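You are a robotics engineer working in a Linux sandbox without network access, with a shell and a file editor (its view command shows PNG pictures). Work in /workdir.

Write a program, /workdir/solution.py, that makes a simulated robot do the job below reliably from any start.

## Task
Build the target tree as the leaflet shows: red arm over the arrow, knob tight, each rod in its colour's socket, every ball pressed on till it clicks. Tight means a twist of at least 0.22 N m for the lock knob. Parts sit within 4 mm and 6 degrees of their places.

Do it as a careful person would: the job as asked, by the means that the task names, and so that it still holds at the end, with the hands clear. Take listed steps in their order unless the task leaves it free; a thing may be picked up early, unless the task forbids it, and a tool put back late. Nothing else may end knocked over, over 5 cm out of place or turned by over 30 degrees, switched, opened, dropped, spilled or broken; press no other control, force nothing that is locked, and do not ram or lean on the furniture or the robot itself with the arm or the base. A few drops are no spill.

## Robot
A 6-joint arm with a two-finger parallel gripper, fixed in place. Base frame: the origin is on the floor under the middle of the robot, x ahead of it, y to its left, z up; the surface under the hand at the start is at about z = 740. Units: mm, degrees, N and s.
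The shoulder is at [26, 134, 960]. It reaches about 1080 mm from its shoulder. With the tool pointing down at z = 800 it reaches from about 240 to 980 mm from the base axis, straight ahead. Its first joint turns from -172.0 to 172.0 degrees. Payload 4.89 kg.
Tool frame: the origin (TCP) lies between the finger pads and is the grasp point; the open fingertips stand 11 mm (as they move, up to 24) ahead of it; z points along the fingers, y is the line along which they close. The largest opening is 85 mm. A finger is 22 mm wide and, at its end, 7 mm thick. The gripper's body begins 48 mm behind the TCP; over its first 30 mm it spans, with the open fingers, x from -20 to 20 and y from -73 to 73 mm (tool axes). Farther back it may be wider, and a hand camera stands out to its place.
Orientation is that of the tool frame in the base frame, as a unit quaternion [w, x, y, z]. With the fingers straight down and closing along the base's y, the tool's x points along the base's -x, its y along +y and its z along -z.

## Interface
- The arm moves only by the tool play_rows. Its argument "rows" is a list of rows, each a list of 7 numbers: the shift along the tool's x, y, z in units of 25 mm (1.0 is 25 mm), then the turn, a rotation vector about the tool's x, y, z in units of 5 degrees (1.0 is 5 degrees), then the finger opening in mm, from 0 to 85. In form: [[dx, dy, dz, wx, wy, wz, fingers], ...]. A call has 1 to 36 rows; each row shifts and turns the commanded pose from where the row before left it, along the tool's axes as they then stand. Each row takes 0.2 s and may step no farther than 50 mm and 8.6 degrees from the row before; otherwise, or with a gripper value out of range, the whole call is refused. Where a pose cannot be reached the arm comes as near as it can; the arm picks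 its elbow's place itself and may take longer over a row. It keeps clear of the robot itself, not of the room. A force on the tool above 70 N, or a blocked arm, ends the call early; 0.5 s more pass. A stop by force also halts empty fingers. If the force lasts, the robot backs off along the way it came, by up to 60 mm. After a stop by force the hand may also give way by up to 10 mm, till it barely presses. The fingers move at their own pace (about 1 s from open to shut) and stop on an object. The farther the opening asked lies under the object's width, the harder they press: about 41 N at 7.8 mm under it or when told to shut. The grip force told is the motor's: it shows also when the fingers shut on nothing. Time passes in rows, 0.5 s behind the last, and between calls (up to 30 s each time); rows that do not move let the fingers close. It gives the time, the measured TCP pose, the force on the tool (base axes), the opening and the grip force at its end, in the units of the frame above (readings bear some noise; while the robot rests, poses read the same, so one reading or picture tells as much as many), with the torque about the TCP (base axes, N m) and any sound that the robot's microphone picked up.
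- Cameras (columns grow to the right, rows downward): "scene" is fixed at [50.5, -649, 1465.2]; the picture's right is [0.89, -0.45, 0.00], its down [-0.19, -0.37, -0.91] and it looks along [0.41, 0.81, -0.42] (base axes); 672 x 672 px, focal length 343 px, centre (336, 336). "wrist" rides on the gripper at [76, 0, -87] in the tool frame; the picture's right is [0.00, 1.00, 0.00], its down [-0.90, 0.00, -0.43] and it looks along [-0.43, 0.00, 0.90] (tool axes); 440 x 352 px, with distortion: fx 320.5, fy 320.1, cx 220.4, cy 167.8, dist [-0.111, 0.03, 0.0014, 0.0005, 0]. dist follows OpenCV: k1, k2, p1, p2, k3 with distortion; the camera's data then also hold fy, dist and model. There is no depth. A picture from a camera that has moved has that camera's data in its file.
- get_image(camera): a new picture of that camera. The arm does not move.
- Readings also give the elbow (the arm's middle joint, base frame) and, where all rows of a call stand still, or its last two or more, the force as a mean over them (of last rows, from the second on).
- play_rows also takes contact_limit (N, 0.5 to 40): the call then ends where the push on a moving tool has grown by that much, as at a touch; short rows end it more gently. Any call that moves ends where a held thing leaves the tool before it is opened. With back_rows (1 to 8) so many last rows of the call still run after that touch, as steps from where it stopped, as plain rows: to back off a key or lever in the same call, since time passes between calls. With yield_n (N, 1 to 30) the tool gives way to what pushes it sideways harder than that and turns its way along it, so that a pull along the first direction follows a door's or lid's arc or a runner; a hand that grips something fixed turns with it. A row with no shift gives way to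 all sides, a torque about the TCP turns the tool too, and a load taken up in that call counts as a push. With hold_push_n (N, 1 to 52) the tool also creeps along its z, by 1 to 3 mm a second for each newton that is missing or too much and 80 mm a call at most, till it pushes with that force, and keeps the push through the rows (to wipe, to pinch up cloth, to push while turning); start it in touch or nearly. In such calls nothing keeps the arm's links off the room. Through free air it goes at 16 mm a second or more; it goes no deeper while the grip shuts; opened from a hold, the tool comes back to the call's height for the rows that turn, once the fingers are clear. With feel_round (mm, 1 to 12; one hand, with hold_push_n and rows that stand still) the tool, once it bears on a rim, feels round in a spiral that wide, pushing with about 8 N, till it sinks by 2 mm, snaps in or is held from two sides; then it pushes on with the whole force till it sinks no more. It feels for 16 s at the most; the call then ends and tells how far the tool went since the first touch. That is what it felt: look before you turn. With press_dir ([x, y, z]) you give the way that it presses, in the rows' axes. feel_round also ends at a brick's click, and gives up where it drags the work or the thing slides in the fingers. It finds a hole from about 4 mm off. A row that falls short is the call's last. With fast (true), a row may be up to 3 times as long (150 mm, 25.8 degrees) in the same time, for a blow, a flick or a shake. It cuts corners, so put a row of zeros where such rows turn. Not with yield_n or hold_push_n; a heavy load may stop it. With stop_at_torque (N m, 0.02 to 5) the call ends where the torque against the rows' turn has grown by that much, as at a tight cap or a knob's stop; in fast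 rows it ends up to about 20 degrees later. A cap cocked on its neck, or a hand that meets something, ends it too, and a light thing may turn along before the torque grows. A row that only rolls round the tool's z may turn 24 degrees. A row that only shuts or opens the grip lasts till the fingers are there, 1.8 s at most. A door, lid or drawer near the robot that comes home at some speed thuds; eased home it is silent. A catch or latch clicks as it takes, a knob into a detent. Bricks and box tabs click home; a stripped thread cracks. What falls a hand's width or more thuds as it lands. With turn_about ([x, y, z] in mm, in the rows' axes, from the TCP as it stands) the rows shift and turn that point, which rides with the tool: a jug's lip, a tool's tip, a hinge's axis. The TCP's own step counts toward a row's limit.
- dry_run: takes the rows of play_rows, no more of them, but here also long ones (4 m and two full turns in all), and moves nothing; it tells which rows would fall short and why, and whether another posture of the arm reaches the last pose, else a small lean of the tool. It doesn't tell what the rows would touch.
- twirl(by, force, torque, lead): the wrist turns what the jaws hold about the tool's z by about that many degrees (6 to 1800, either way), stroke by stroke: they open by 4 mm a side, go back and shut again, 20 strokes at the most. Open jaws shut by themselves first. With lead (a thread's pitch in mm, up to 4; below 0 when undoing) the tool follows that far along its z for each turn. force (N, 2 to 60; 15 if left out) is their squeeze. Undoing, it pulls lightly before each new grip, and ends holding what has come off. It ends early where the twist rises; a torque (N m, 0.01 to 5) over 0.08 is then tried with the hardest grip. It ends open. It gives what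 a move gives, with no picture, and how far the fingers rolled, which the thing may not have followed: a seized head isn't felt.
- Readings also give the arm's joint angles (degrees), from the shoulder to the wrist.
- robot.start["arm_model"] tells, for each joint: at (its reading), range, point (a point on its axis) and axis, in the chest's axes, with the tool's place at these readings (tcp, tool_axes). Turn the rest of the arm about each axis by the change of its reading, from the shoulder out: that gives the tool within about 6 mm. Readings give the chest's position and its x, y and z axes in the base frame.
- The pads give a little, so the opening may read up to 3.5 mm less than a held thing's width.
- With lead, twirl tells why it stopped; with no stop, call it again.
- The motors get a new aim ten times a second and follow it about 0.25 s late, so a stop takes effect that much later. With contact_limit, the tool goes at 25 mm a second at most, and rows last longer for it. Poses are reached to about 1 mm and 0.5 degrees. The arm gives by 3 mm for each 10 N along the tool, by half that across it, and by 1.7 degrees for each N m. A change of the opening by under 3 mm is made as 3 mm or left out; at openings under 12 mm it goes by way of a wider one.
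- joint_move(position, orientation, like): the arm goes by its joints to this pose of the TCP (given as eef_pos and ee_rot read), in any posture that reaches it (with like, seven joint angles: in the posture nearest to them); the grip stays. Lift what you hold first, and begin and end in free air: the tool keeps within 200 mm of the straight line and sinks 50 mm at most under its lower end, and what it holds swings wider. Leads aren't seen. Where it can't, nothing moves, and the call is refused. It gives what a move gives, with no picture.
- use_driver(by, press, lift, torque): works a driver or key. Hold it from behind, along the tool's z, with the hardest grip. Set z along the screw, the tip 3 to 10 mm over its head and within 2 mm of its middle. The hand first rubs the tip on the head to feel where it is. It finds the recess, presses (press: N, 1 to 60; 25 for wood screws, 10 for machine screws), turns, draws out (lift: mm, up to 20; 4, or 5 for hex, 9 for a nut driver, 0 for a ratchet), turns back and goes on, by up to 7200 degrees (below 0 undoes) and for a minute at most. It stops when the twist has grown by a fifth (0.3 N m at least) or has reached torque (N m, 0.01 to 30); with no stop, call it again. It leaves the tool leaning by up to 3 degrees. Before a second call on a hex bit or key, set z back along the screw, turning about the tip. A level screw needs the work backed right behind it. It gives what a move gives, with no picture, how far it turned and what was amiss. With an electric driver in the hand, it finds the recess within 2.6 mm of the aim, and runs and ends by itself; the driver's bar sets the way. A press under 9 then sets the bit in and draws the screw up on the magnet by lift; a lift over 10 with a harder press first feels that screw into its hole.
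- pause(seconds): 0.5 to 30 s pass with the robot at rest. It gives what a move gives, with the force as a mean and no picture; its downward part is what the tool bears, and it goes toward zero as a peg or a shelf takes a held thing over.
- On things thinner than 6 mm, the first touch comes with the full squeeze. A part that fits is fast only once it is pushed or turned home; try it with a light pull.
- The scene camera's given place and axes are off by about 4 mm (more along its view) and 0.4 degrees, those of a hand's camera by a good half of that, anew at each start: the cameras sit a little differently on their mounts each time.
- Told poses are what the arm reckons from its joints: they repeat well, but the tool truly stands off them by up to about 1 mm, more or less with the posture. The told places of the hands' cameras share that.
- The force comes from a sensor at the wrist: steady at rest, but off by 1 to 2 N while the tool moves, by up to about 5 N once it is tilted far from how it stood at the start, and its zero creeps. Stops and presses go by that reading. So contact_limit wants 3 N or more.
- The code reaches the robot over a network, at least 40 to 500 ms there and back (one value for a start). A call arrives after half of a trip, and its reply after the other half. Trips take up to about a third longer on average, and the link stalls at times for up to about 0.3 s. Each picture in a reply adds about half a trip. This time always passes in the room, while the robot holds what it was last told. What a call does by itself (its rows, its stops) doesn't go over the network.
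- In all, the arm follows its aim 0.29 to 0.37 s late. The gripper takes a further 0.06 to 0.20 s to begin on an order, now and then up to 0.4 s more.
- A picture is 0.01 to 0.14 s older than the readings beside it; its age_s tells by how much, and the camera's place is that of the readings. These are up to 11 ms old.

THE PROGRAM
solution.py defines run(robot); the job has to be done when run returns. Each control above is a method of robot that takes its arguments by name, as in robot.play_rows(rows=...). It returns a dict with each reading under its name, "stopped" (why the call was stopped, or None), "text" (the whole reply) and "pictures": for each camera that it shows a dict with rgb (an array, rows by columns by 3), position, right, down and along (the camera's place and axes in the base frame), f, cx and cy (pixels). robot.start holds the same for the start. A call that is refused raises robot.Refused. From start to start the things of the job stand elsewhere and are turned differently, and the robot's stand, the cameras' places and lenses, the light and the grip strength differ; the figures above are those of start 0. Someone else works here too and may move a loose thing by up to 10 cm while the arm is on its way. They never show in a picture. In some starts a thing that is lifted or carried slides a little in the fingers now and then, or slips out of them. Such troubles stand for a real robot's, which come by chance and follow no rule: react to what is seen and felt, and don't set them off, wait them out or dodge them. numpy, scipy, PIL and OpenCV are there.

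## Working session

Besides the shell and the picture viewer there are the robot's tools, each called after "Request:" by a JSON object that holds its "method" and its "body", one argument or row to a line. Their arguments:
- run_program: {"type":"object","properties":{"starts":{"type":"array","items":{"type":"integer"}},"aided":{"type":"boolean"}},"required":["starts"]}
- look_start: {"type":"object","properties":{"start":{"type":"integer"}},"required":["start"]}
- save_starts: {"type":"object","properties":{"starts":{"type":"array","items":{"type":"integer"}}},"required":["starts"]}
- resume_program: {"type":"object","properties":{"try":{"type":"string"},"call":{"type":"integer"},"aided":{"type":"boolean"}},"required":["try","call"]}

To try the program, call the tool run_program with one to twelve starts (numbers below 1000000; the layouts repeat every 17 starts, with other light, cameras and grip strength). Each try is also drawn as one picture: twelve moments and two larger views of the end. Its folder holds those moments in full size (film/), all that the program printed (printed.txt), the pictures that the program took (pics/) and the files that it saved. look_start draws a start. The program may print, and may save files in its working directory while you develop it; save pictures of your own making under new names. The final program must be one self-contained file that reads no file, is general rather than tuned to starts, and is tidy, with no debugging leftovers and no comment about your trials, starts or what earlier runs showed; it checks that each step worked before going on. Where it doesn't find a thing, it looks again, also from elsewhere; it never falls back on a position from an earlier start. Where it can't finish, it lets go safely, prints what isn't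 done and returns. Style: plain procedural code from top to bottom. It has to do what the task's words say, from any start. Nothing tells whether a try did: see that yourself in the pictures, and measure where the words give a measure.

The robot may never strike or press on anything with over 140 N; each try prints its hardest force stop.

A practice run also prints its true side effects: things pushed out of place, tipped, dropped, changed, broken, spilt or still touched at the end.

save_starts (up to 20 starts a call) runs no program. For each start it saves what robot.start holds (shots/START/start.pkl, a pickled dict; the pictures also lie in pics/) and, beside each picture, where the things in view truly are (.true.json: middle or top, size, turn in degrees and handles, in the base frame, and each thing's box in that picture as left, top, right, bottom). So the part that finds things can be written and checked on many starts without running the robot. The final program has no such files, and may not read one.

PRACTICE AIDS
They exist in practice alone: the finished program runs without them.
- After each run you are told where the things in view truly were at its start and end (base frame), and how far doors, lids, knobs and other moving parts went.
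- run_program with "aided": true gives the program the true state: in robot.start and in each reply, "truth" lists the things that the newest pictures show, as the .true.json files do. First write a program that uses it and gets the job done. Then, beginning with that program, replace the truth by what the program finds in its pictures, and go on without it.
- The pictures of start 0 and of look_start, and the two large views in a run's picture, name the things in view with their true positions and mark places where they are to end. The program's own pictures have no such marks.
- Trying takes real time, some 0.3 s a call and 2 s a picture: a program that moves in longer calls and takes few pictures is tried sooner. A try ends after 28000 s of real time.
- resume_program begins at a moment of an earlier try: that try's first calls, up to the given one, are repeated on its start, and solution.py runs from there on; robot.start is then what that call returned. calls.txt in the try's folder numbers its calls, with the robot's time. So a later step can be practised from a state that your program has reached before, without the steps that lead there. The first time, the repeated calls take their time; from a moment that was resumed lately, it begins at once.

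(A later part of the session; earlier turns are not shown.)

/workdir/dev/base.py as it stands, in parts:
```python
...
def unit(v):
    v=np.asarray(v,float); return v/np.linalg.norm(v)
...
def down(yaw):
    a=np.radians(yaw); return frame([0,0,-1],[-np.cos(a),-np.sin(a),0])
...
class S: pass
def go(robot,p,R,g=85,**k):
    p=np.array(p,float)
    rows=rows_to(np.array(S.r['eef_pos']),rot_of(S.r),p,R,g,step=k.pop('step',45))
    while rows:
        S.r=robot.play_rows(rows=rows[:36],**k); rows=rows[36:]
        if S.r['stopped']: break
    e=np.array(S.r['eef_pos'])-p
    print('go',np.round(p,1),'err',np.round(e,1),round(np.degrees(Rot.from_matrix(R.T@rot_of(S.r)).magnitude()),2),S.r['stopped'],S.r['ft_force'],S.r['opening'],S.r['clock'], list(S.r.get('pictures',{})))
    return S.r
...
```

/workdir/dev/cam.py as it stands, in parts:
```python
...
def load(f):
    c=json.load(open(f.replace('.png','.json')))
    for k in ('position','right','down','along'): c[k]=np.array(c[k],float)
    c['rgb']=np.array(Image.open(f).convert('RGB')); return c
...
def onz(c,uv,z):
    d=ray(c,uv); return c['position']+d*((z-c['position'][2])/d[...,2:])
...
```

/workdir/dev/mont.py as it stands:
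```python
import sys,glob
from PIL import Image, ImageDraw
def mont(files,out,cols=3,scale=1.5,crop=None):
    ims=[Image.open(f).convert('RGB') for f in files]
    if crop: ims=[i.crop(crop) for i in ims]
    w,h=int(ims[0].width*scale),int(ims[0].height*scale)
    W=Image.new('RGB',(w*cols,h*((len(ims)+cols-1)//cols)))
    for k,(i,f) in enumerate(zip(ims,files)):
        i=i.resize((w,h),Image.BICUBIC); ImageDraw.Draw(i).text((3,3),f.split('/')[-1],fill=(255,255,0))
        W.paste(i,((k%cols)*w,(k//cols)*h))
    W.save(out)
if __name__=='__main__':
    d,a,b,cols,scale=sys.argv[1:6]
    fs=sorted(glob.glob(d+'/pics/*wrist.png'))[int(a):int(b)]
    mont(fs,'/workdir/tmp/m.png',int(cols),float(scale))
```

Request:
{"method": "resume_program", "body": {
  "try": "009_start4",
  "call": 99,
  "aided": true
}}

```text
start 4: the program ran to its end; ended at 428 s after 52 calls; force stops 0; side effects: none; picture: runs/010_start4/film.png
truly, at the start (base frame, mm): target tree foot middle [507.0, 320.0, 784.0], turned 52.0 degrees; five-arm hub middle [350.0, 431.0, 757.0], turned 117.0 degrees; red target rod middle [767.0, 249.0, 778.0], turned -41.0 degrees; blue target rod middle [868.0, 160.0, 800.0], turned -41.0 degrees; yellow target rod middle [733.0, 278.0, 785.0], turned -41.0 degrees; green target rod middle [800.0, 219.0, 808.0], turned -41.0 degrees; orange target rod middle [834.0, 190.0, 793.0], turned -41.0 degrees; lock knob middle [531.0, 525.0, 764.0], turned 46.0 degrees; target ball middle [925.0, 246.0, 756.0], turned -81.0 degrees; target ball middle [575.0, 445.0, 756.0], turned -113.0 degrees; target ball middle [645.0, 464.0, 756.0], turned -101.0 degrees; target ball middle [589.0, 241.0, 756.0], turned 63.0 degrees;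 target ball middle [1015.0, 225.0, 756.0], turned -128.0 degrees; large target ball middle [642.0, 314.0, 761.0], turned 47.0 degrees; ball holder middle [693.0, 156.0, 745.0], turned -45.0 degrees; rod holder middle [800.0, 219.0, 752.0], turned -41.0 degrees
truly, at the end (base frame, mm): target tree foot middle [507.0, 320.0, 784.0], turned 52.0 degrees; five-arm hub middle [511.0, 317.0, 802.0], turned 52.0 degrees; red target rod middle [551.0, 285.0, 827.0], turned -39.0 degrees; blue target rod middle [868.0, 160.0, 800.0], turned -41.0 degrees; yellow target rod middle [732.0, 277.0, 785.0], turned -41.0 degrees; green target rod middle [436.0, 323.0, 853.0], turned -79.0 degrees; orange target rod middle [834.0, 189.0, 793.0], turned -41.0 degrees; lock knob middle [507.0, 320.0, 841.0], turned -70.0 degrees; target ball middle [925.0, 246.0, 756.0], turned -81.0 degrees; target ball middle [575.0, 445.0, 756.0], turned -113.0 degrees; target ball middle [645.0, 464.0, 756.0], turned -101.0 degrees; target ball middle [399.0, 326.0, 917.0], turned 95.0 degrees; target ball middle [1015.0, 225.0, 756.0], turned -128.0 degrees; large target ball middle [507.0, 320.0, 878.0], turned 47.0 degrees; ball holder middle [693.0, 156.0, 745.0], turned -45.0 degrees
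, 853.0] -81.0 29 [793.0, 913.0] {}
resync [0.7 1.5 0.1]
mv [589.0, 240.9, 771.9] F [0.1, 0.0, 0.9] T [0.0, 0.01, 0.0] o 40.0 0.0 t 393.2 
grip [589.0, 240.9, 771.9] F [0.2, -0.1, 1.0] T [0.01, 0.03, 0.0] o 24.0 34.1 t 394.9 mean force: [0.25, -0.07, 0.98]
resync [-1.5 -0.2 -0.5]
   TRUE green target rod [436.0, 323.0, 853.0] -81.0 29 [793.0, 913.0] {}
   TRUE target ball [925.0, 246.0, 756.0] -81.0 0 [740.0, 772.0] {}
   TRUE target ball [575.0, 445.0, 756.0] -113.0 0 [740.0, 772.0] {}
   TRUE target ball [645.0, 464.0, 756.0] -101.0 0 [740.0, 772.0] {}
   TRUE target ball [395.0, 324.0, 930.0] 98.0 28 [909.0, 951.0] {}
   TRUE target ball [1015.0, 225.0, 756.0] -128.0 0 [740.0, 772.0] {}
   TRUE large target ball [507.0, 320.0, 878.0] 47.0 0 [857.0, 898.0] {}
mv [395.1, 325.3, 932.4] F [-0.7, -0.8, 0.8] T [-0.02, -0.01, 0.01] o 24.0 33.9 t 405.1 stopped in row 10: the force on the tool changed by as much as was asked; the commanded pose now lies on the row's line, as far along as the tool got
-6.580346861291915
feel [395.2, 326.5, 932.1] F [-3.5, -0.7, 6.5] T [-0.1, -0.03, -0.03] o 24.0 33.8 t 422.6 mean force: [-3.45, -0.51, 6.03] | the tool went since the first touch: [-0.2, 1.2, -0.3]
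-6.869531592140461
   TRUE target tree foot [507.0, 320.0, 784.0] 52.0 0 [740.0, 827.0] {}
   TRUE green target rod [437.0, 324.0, 853.0] -78.0 28 [793.0, 914.0] {}
   TRUE target ball [925.0, 246.0, 756.0] -81.0 0 [740.0, 772.0] {}
   TRUE target ball [575.0, 445.0, 756.0] -113.0 0 [740.0, 772.0] {}
   TRUE target ball [645.0, 464.0, 756.0] -101.0 0 [740.0, 772.0] {}
   TRUE target ball [402.0, 326.0, 918.0] 97.0 28 [897.0, 939.0] {}
   TRUE target ball [1015.0, 225.0, 756.0] -128.0 0 [740.0, 772.0] {}
   TRUE large target ball [507.0, 320.0, 878.0] 47.0 0 [857.0, 898.0] {}
grip [394.8, 326.5, 932.4] F [0.6, -0.4, -1.1] T [-0.04, 0.02, -0.01] o 39.6 0.0 t 425.3 mean force: [0.37, -0.69, -0.95]
resync [ 0.5 -0.1 -3.2]
   TRUE target tree foot [507.0, 320.0, 784.0] 52.0 0 [740.0, 827.0] {}
   TRUE green target rod [436.0, 323.0, 853.0] -79.0 29 [793.0, 913.0] {}
   TRUE target ball [925.0, 246.0, 756.0] -81.0 0 [740.0, 772.0] {}
   TRUE target ball [575.0, 445.0, 756.0] -113.0 0 [740.0, 772.0] {}
   TRUE target ball [645.0, 464.0, 756.0] -101.0 0 [740.0, 772.0] {}
   TRUE target ball [399.0, 326.0, 917.0] 95.0 31 [896.0, 938.0] {}
   TRUE target ball [1015.0, 225.0, 756.0] -128.0 0 [740.0, 772.0] {}
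   TRUE large target ball [507.0, 320.0, 878.0] 47.0 0 [857.0, 898.0] {}
```

```bash
cd /workdir; head -28 runs/010_start4/printed.txt | cut -c1-300;  python3 dev/mont.py runs/010_start4 2 20 5 0.9
```

```text
mv [557.4, 281.0, 840.8] F [4.6, -3.3, 14.3] T [-0.08, 0.0, 0.14] o 13.9 33.6 t 327.5 
mv [557.4, 281.0, 840.9] F [2.8, -0.2, 4.7] T [-0.05, -0.08, 0.1] o 13.9 33.6 t 328.6 
mv [559.3, 279.7, 844.6] F [0.9, 0.4, 1.0] T [-0.03, 0.08, 0.12] o 13.9 33.8 t 329.7 
mv [561.2, 278.3, 849.1] F [1.0, 0.4, 0.9] T [-0.18, -0.01, 0.14] o 13.9 34.0 t 330.8 
   TRUE red target rod [554.0, 283.0, 835.0] -39.0 29 [802.0, 869.0] {}
mv [557.7, 281.1, 840.8] F [2.2, -0.3, 2.0] T [-0.09, -0.05, 0.11] o 13.9 33.5 t 332.8 stopped in row 1: the force on the tool changed by as much as was asked; the commanded pose now lies on the row's line, as far along as the tool got
grip [557.7, 281.1, 840.9] F [1.3, 0.5, 1.7] T [-0.06, 0.04, 0.13] o 23.6 0.1 t 334.2 mean force: [1.36, 0.26, 1.97]
   TRUE red target rod [551.0, 285.0, 827.0] -39.0 29 [794.0, 860.0] {}
   TRUE red target rod [551.0, 285.0, 827.0] -39.0 29 [794.0, 860.0] {}
   TRUE green target rod [800.0, 219.0, 808.0] -41.0 0 [744.0, 872.0] {}
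mv [800.2, 218.7, 861.9] F [0.3, -0.6, 0.7] T [0.07, 0.04, -0.01] o 23.6 0.0 t 345.0 
grip [800.2, 218.7, 861.9] F [0.6, -0.3, 0.8] T [0.03, 0.07, -0.02] o 10.3 33.8 t 346.5 mean force: [0.42, -0.39, 0.66]
   TRUE green target rod [800.0, 219.0, 808.0] -41.0 0 [744.0, 872.0] {}
mv [800.0, 219.2, 901.7] F [0.3, -0.3, -0.1] T [0.03, 0.04, -0.03] o 10.3 34.5 t 349.3 
   TRUE green target rod [800.0, 219.0, 1006.0] -41.0 0 [942.0, 1070.0] {}
   TRUE green target rod [424.0, 323.0, 877.0] -92.0 28 [817.0, 937.0] {}
mv [411.5, 324.3, 901.1] F [0.0, -0.3, -0.6] T [-0.04, -0.01, 0.0] o 10.3 33.6 t 360.3 stopped in row 16: the force on the tool changed by as much as was asked; the commanded pose now lies on the row's line, as far along as the tool got
   TRUE green target rod [437.0, 323.0, 854.0] -92.0 28 [794.0, 913.0] {}
-20.228578262034944
feel [412.4, 324.7, 899.4] F [-3.3, -1.7, 6.8] T [-0.05, -0.09, -0.03] o 10.3 33.7 t 378.3 mean force: [-3.58, -0.18, 5.79] | the tool went since the first touch: [0.9, 0.4, -1.5]
   TRUE green target rod [437.0, 323.0, 853.0] -81.0 28 [793.0, 914.0] {}
-22.14423689453325
grip [412.3, 325.0, 899.4] F [0.1, -0.7, -1.0] T [-0.02, -0.04, 0.0] o 24.0 0.0 t 380.5 mean force: [-0.05, -0.6, -0.83]
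resync [ 0.1 -0.1 -2.9]
   TRUE green target rod [436.0, 323.0, 853.0] -81.0 29 [793.0, 913.0] {}
   TRUE green target rod [436.0, 323.0, 853.0] -81.0 29 [793.0, 913.0] {}
resync [0.7 1.5 0.1]
mv [589.0, 240.9, 771.9] F [0.1, 0.0, 0.9] T [0.0, 0.01, 0.0] o 40.0 0.0 t 393.2 
```

View /workdir/tmp/m.png

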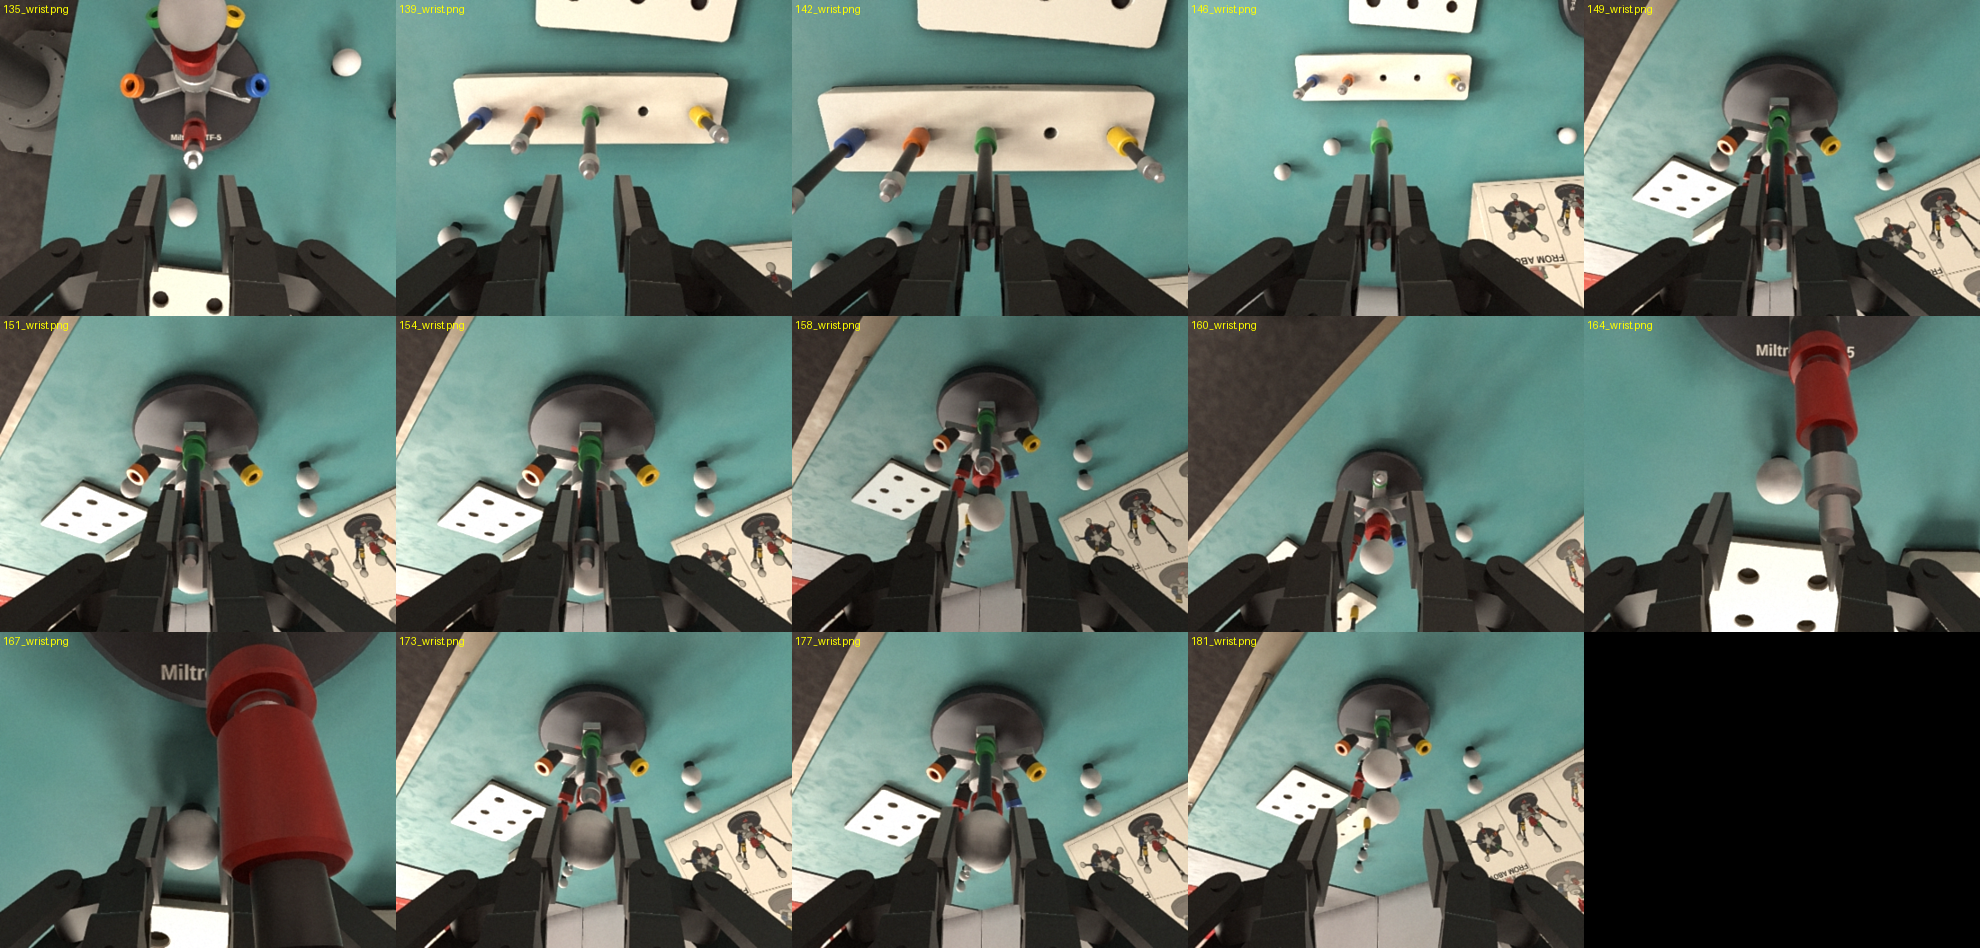

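```bash
cd /workdir
cat > dev/collect.py <<'EOF'
def run(robot):
    S.r=robot.start
    c=robot.start['pictures']['scene']
    rgb=cv2.GaussianBlur(c['rgb'],(0,0),1).astype(float)+1
    teal=(rgb[...,0]<0.85*rgb[...,1])&(rgb[...,2]<1.2*rgb[...,1])&(rgb[...,2]>0.7*rgb[...,1])&(rgb[...,1]>25)
    n,l,st,_=cv2.connectedComponentsWithStats(cv2.morphologyEx(teal.astype(np.uint8),cv2.MORPH_OPEN,np.ones((3,3))))
    v,u=np.nonzero(l==1+st[1:,4].argmax())
    d=c['along']+np.outer((u-c['cx'])/c['f'],c['right'])+np.outer((v-c['cy'])/c['f'],c['down'])
    P=c['position']+d*((740-c['position'][2])/d[:,2:])
    hull=cv2.convexHull(P[:,:2].astype(np.float32)); print(cv2.minAreaRect(hull))
    log=[]; things={}
    def snap(tag):
        r=robot.get_image(camera='wrist'); log.append((tag,r['pictures']['wrist'],{k:v for k,v in S.r.items() if k not in('pictures','truth')},r['truth']))
        return r['truth']
    base=np.array([60,0.])
    for k,rad in enumerate((450,680,900)):
        step=np.degrees(300/rad)
        for az in np.arange(-60,110,step)[::1 if k%2==0 else -1]:
            e=np.array([np.cos(np.radians(az)),np.sin(np.radians(az))]); q=base+e*rad
            if cv2.pointPolygonTest(hull,(float(q[0]),float(q[1])),True)>(60 if q[1]<500 else 130):
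                go(robot,np.r_[q-e*70,1080],down(az)); truth=snap('survey')
    truth=log[0][3]
    allt={}
    for _,_,_,tr in log:
        for t in tr: allt[(t['name'],tuple(t['centre']))]=t
    for t in sorted(allt.values(),key=lambda t:np.arctan2(t['centre'][1],t['centre'][0])):
        if t['name'] in('five-arm hub','lock knob','target tree foot','green target rod','large target ball'):
            q=np.array(t['centre'][:2]); az=np.degrees(np.arctan2(*(q-base)[::-1])); e=unit(q-base)
            q=q-e*max(0,np.linalg.norm(q-base)-860)
            go(robot,np.r_[q,960],down(az)); 
            if 'hub' in t['name']:
                snap('hub')
                for dy,z in ((-70,860),(0,840),(70,860)):
                    go(robot,np.r_[q,z],down(az+dy)); snap('hub')
                go(robot,np.r_[q,960],down(az))
            else:
                go(robot,np.r_[q,920 if 'rod' in t['name'] else 900],down(az),45); snap(t['name']); go(robot,np.r_[q,960],down(az))
    pickle.dump((robot.start,log),open('log.pkl','wb'))
EOF
cat dev/base.py dev/collect.py | sed "s/^    print('go'/    if S.r['stopped']: print('go'/" > solution.py
```

```text
(no output)
```

Request:
{"method": "run_program", "body": {
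  "starts": [17,18,19],
  "aided": true
}}

```text
start 17: the program ran to its end; ended at 53 s after 39 calls; force stops 0; side effects: none; picture: runs/011_start17/film.png
truly, at the start (base frame, mm): target tree foot middle [517.0, 455.0, 784.0], turned -67.0 degrees; five-arm hub middle [351.0, 617.0, 757.0], turned -168.0 degrees; red target rod middle [775.0, 421.0, 778.0], turned -37.0 degrees; yellow target rod middle [739.0, 448.0, 785.0], turned -37.0 degrees; green target rod middle [811.0, 394.0, 808.0], turned -37.0 degrees; lock knob middle [448.0, 691.0, 764.0], turned -125.0 degrees; target ball middle [656.0, 402.0, 756.0], turned -158.0 degrees; target ball middle [640.0, 200.0, 756.0], turned 88.0 degrees; target ball middle [592.0, 326.0, 756.0], turned -22.0 degrees; large target ball middle [553.0, 283.0, 761.0], turned -30.0 degrees
truly, at the end (base frame, mm): target tree foot middle [517.0, 455.0, 784.0], turned -67.0 degrees; five-arm hub middle [351.0, 617.0, 757.0], turned -168.0 degrees; green target rod middle [811.0, 394.0, 808.0], turned -37.0 degrees; lock knob middle [448.0, 691.0, 764.0], turned -125.0 degrees; target ball middle [640.0, 200.0, 756.0], turned 88.0 degrees; large target ball middle [553.0, 283.0, 761.0], turned -30.0 degrees; target tree leaflet middle [774.0, 694.0, 873.0], turned -50.0 degrees
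((691.9498901367188, 568.4612426757812), (749.4701538085938, 1311.853759765625), 44.776824951171875)

start 18: the program ran to its end; ended at 57 s after 45 calls; force stops 0; side effects: none; picture: runs/011_start18/film.png
truly, at the start (base frame, mm): target tree foot middle [609.0, 506.0, 784.0], turned -100.0 degrees; five-arm hub middle [413.0, 726.0, 757.0], turned -32.0 degrees; red target rod middle [807.0, 372.0, 778.0], turned -41.0 degrees; blue target rod middle [908.0, 282.0, 800.0], turned -41.0 degrees; yellow target rod middle [773.0, 401.0, 785.0], turned -41.0 degrees; green target rod middle [841.0, 342.0, 808.0], turned -41.0 degrees; orange target rod middle [874.0, 312.0, 793.0], turned -41.0 degrees; lock knob middle [320.0, 542.0, 764.0], turned 108.0 degrees; target ball middle [814.0, 118.0, 756.0], turned 175.0 degrees; target ball middle [678.0, 183.0, 756.0], turned 61.0 degrees; target ball middle [558.0, 320.0, 756.0], turned 73.0 degrees; target ball middle [487.0, 349.0, 756.0], turned -101.0 degrees; target ball middle [588.0, 360.0, 756.0], turned -120.0 degrees; large target ball middle [673.0, 386.0, 761.0], turned -44.0 degrees; ball holder middle [728.0, 262.0, 745.0], turned -45.0 degrees
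truly, at the end (base frame, mm): target tree foot middle [609.0, 506.0, 784.0], turned -100.0 degrees; five-arm hub middle [413.0, 726.0, 757.0], turned -32.0 degrees; red target rod middle [807.0, 372.0, 778.0], turned -41.0 degrees; blue target rod middle [908.0, 282.0, 800.0], turned -41.0 degrees; yellow target rod middle [773.0, 401.0, 785.0], turned -41.0 degrees; green target rod middle [841.0, 342.0, 808.0], turned -41.0 degrees; orange target rod middle [874.0, 312.0, 793.0], turned -41.0 degrees; lock knob middle [320.0, 542.0, 764.0], turned 108.0 degrees; target ball middle [814.0, 118.0, 756.0], turned 175.0 degrees; target ball middle [678.0, 183.0, 756.0], turned 61.0 degrees; target ball middle [558.0, 320.0, 756.0], turned 73.0 degrees; target ball middle [487.0, 349.0, 756.0], turned -101.0 degrees; target ball middle [588.0, 360.0, 756.0], turned -120.0 degrees; large target ball middle [673.0, 386.0, 761.0], turned -44.0 degrees; target tree leaflet middle [808.0, 610.0, 873.0], turned -47.0 degrees
((572.5927734375, 452.193359375), (1053.019287109375, 1306.02197265625), 45.231040954589844)

start 19: the program ran to its end; ended at 64 s after 45 calls; force stops 0; side effects: none; picture: runs/011_start19/film.png
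truly, at the start (base frame, mm): target tree foot middle [525.0, 377.0, 784.0], turned 179.0 degrees; five-arm hub middle [327.0, 440.0, 757.0], turned -26.0 degrees; red target rod middle [743.0, 220.0, 778.0], turned -38.0 degrees; blue target rod middle [850.0, 137.0, 800.0], turned -38.0 degrees; yellow target rod middle [708.0, 248.0, 785.0], turned -38.0 degrees; green target rod middle [779.0, 192.0, 808.0], turned -38.0 degrees; orange target rod middle [815.0, 165.0, 793.0], turned -38.0 degrees; lock knob middle [490.0, 200.0, 764.0], turned -113.0 degrees; target ball middle [797.0, 20.0, 756.0], turned -136.0 degrees; target ball middle [460.0, 148.0, 756.0], turned -33.0 degrees; target ball middle [733.0, 35.0, 756.0], turned 121.0 degrees; target ball middle [681.0, 332.0, 756.0], turned 80.0 degrees; target ball middle [979.0, 190.0, 756.0], turned -137.0 degrees; large target ball middle [896.0, 51.0, 761.0], turned -179.0 degrees; target tree leaflet middle [765.0, 559.0, 873.0], turned -49.0 degrees; ball holder middle [658.0, 120.0, 745.0], turned -45.0 degrees
truly, at the end (base frame, mm): target tree foot middle [525.0, 377.0, 784.0], turned 179.0 degrees; five-arm hub middle [327.0, 440.0, 757.0], turned -26.0 degrees; red target rod middle [743.0, 220.0, 778.0], turned -38.0 degrees; blue target rod middle [850.0, 137.0, 800.0], turned -38.0 degrees; yellow target rod middle [708.0, 248.0, 785.0], turned -38.0 degrees; green target rod middle [779.0, 192.0, 808.0], turned -38.0 degrees; orange target rod middle [815.0, 165.0, 793.0], turned -38.0 degrees; lock knob middle [490.0, 200.0, 764.0], turned -113.0 degrees; target ball middle [797.0, 20.0, 756.0], turned -136.0 degrees; target ball middle [460.0, 148.0, 756.0], turned -33.0 degrees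; target ball middle [733.0, 35.0, 756.0], turned 121.0 degrees; target ball middle [681.0, 332.0, 756.0], turned 80.0 degrees; target ball middle [979.0, 190.0, 756.0], turned -137.0 degrees; large target ball middle [896.0, 51.0, 761.0], turned -179.0 degrees
((529.9774780273438, 323.29296875), (969.7796020507812, 1312.912109375), 44.680015563964844)
```

```bash
cd /workdir; ls runs/011_start18; cd dev; cat > t_table.py <<'EOF'
from cam import *
import pickle
starts=[pickle.load(open(f'../shots/{s}/start.pkl','rb')) for s in range(17)]+[pickle.load(open(f'../runs/011_start{s}/log.pkl','rb'))[0] for s in (17,18,19)]
ims=[]
for st in starts:
    c=st['pictures']['scene']
    rgb=cv2.GaussianBlur(c['rgb'],(0,0),1).astype(float)+2
    rg=np.log(rgb[...,0]/rgb[...,1]); bg=np.log(rgb[...,2]/rgb[...,1])
    teal=(rg<-0.2)&(abs(bg)<0.25)&(rgb[...,1]>30)
    m0=np.median(rg[teal]),np.median(bg[teal])
    teal=(rg<m0[0]+0.25)&(abs(bg-m0[1])<0.08)&(rgb[...,1]>30)
    n,l,s,_=cv2.connectedComponentsWithStats(cv2.morphologyEx(teal.astype(np.uint8),cv2.MORPH_OPEN,np.ones((3,3))))
    m=l==1+s[1:,4].argmax()
    v,u=np.nonzero(m); P=onz(c,np.c_[u,v],740)
    hull=cv2.convexHull(P[:,:2].astype(np.float32)); r=cv2.minAreaRect(hull); print(np.round(m0,2),np.round(r[0]),np.round(r[1]),round(r[2]))
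    im=c['rgb'].copy(); im[m]=[255,255,0]; ims.append(cv2.resize(im,(336,336),interpolation=cv2.INTER_AREA))
Image.fromarray(np.vstack([np.hstack(ims[i:i+5]) for i in range(0,20,5)])).save('../tmp/a.png')
EOF
python3 t_table.py
```

```text
calls.txt
film
film.png
log.pkl
pics
printed.txt
solution.py
[-0.45  0.  ] [682. 545.] [ 720. 1290.] 44
[-0.43  0.02] [697. 561.] [ 752. 1308.] 46
[-0.37 -0.04] [620. 424.] [ 726. 1299.] 45
[-0.45  0.03] [734. 541.] [ 745. 1323.] 45
[-0.41 -0.05] [665. 462.] [ 734. 1310.] 45
[-0.44 -0.03] [627. 434.] [ 725. 1310.] 45
[-0.48  0.  ] [675. 522.] [ 697. 1281.] 45
[-0.45 -0.01] [715. 493.] [ 703. 1172.] 45
[-0.43  0.02] [629. 569.] [ 729. 1303.] 45
[-0.48  0.03] [686. 495.] [ 726. 1307.] 45
[-0.49  0.  ] [702. 491.] [ 738. 1300.] 45
[-0.42 -0.01] [685. 481.] [ 723. 1297.] 45
[-0.48  0.04] [674. 544.] [ 704. 1316.] 45
[-0.51  0.04] [705. 495.] [ 700. 1309.] 44
[-0.45  0.06] [761. 505.] [ 700. 1297.] 45
[-0.48  0.03] [708. 498.] [ 709. 1321.] 45
[-0.45  0.03] [626. 484.] [ 731. 1299.] 46
[-0.46  0.02] [691. 567.] [ 739. 1309.] 45
[-0.41 -0.02] [681. 561.] [ 746. 1306.] 45
[-0.47  0.  ] [615. 408.] [ 718. 1309.] 45
```

View /workdir/tmp/a.png

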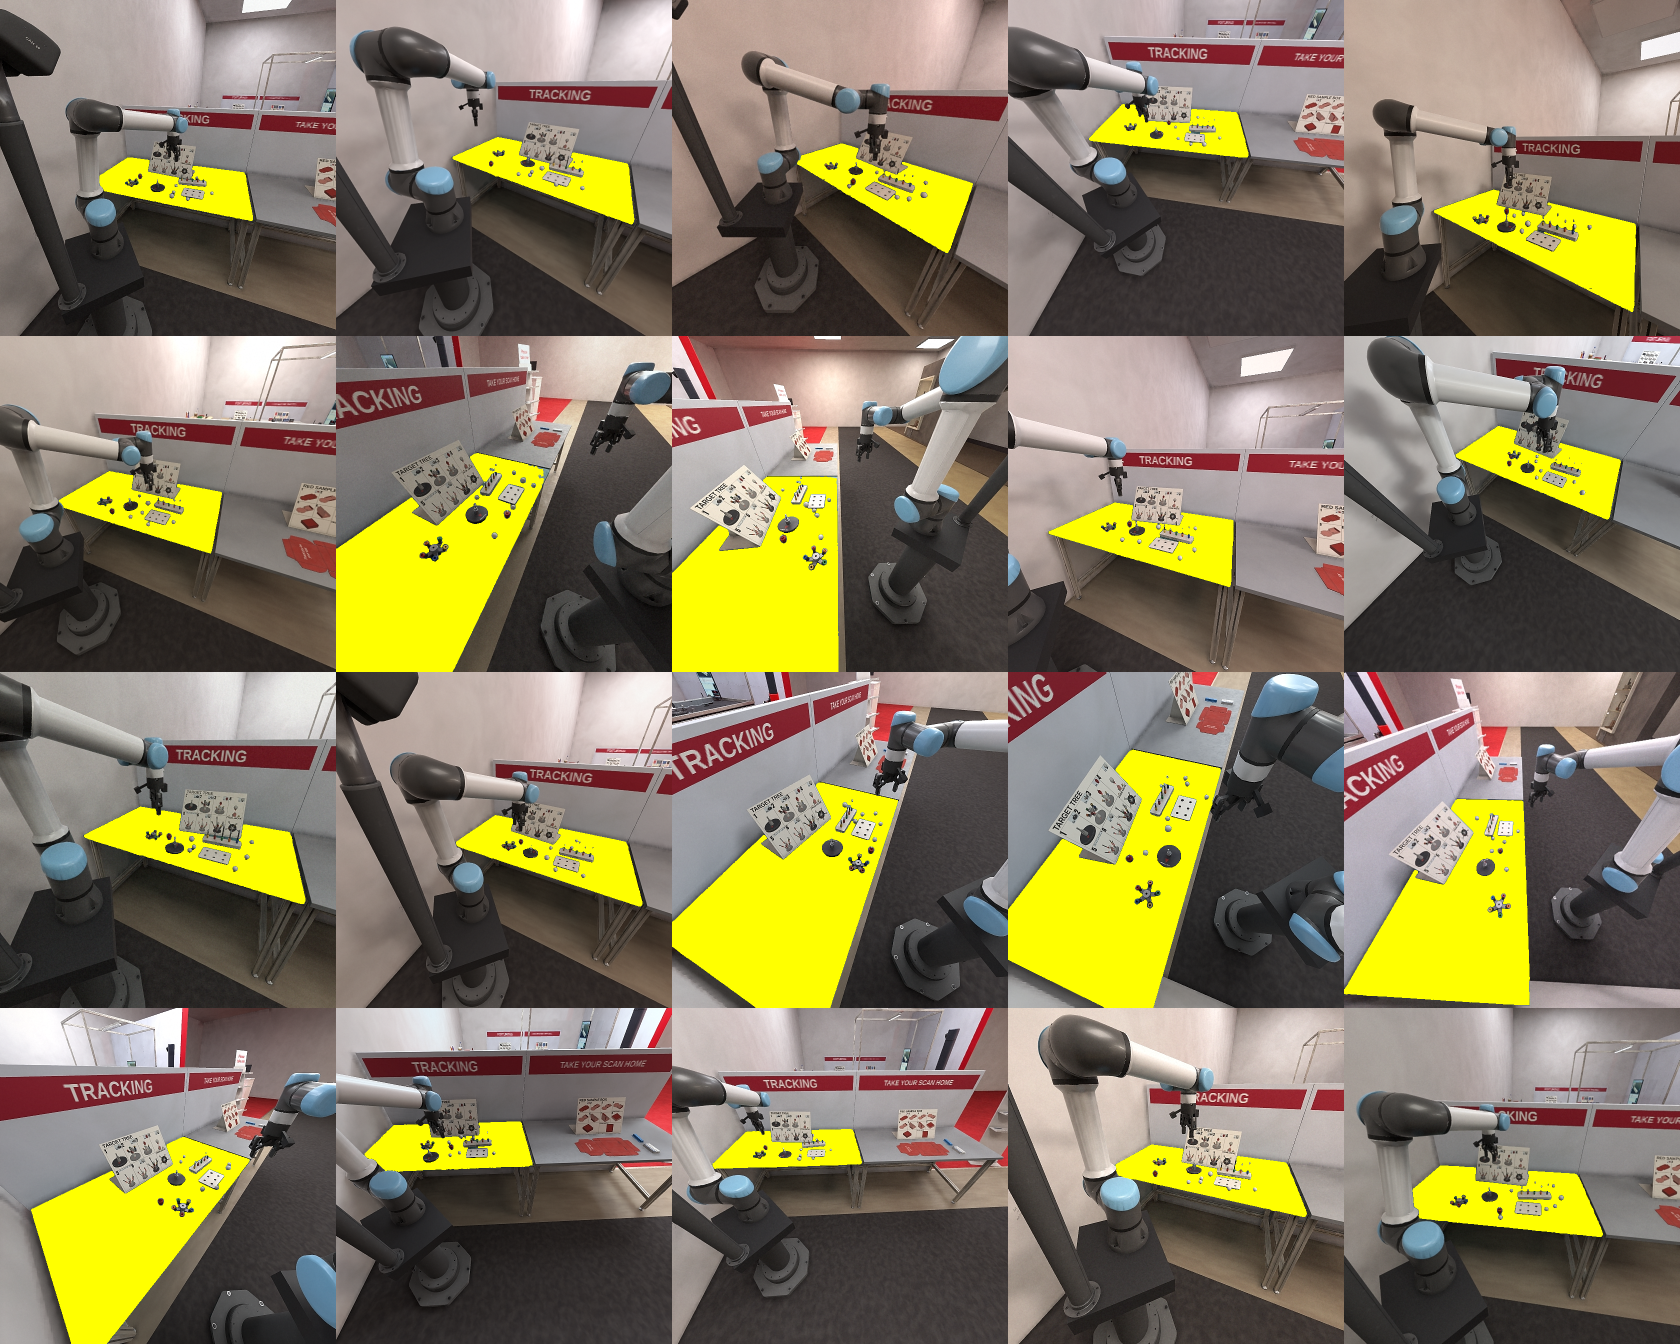

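```bash
cd /workdir; python3 - <<'EOF'
s=open('dev/collect.py').read()
a=s.index("    rgb=cv2"); b=s.index("    v,u=np")
s=s[:a]+"""    rgb=cv2.GaussianBlur(c['rgb'],(0,0),1).astype(float)+2
    rg=np.log(rgb[...,0]/rgb[...,1]); bg=np.log(rgb[...,2]/rgb[...,1])
    teal=(rg<-0.2)&(abs(bg)<0.25)&(rgb[...,1]>30)
    m0=np.median(rg[teal]),np.median(bg[teal])
    teal=(rg<m0[0]+0.25)&(abs(bg-m0[1])<0.08)&(rgb[...,1]>30)
    n,l,st,_=cv2.connectedComponentsWithStats(cv2.morphologyEx(teal.astype(np.uint8),cv2.MORPH_OPEN,np.ones((3,3))))
"""+s[b:]
s=s.replace("; print(cv2.minAreaRect(hull))","")
a=s.index("    for k,rad"); b=s.index("    truth=log")
s=s[:a]+"""    cen,size,ang=cv2.minAreaRect(hull); cen=np.array(cen)
    if size[0]>size[1]: size=size[::-1]; ang+=90
    e=np.array([np.cos(np.radians(ang)),np.sin(np.radians(ang))])
    if e@cen<0: e=-e
    left=np.array([-e[1],e[0]]); az=np.degrees(np.arctan2(e[1],e[0]))
    for k,v in enumerate((60,290)):
        for u in np.linspace(-1,1,4)[::1 if k else -1]*(size[1]/2-200):
            q=cen+e*(v-size[0]/2)+left*u
            q=base+unit(q-base)*min(np.linalg.norm(q-base),800)
            go(robot,np.r_[q,1080],down(az)); snap('survey')
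"""+s[b:]
open('dev/collect.py','w').write(s)
EOF
cat dev/base.py dev/collect.py | sed "s/^    print('go'/    if S.r['stopped']: print('go'/" > solution.py
```

```text
(no output)
```

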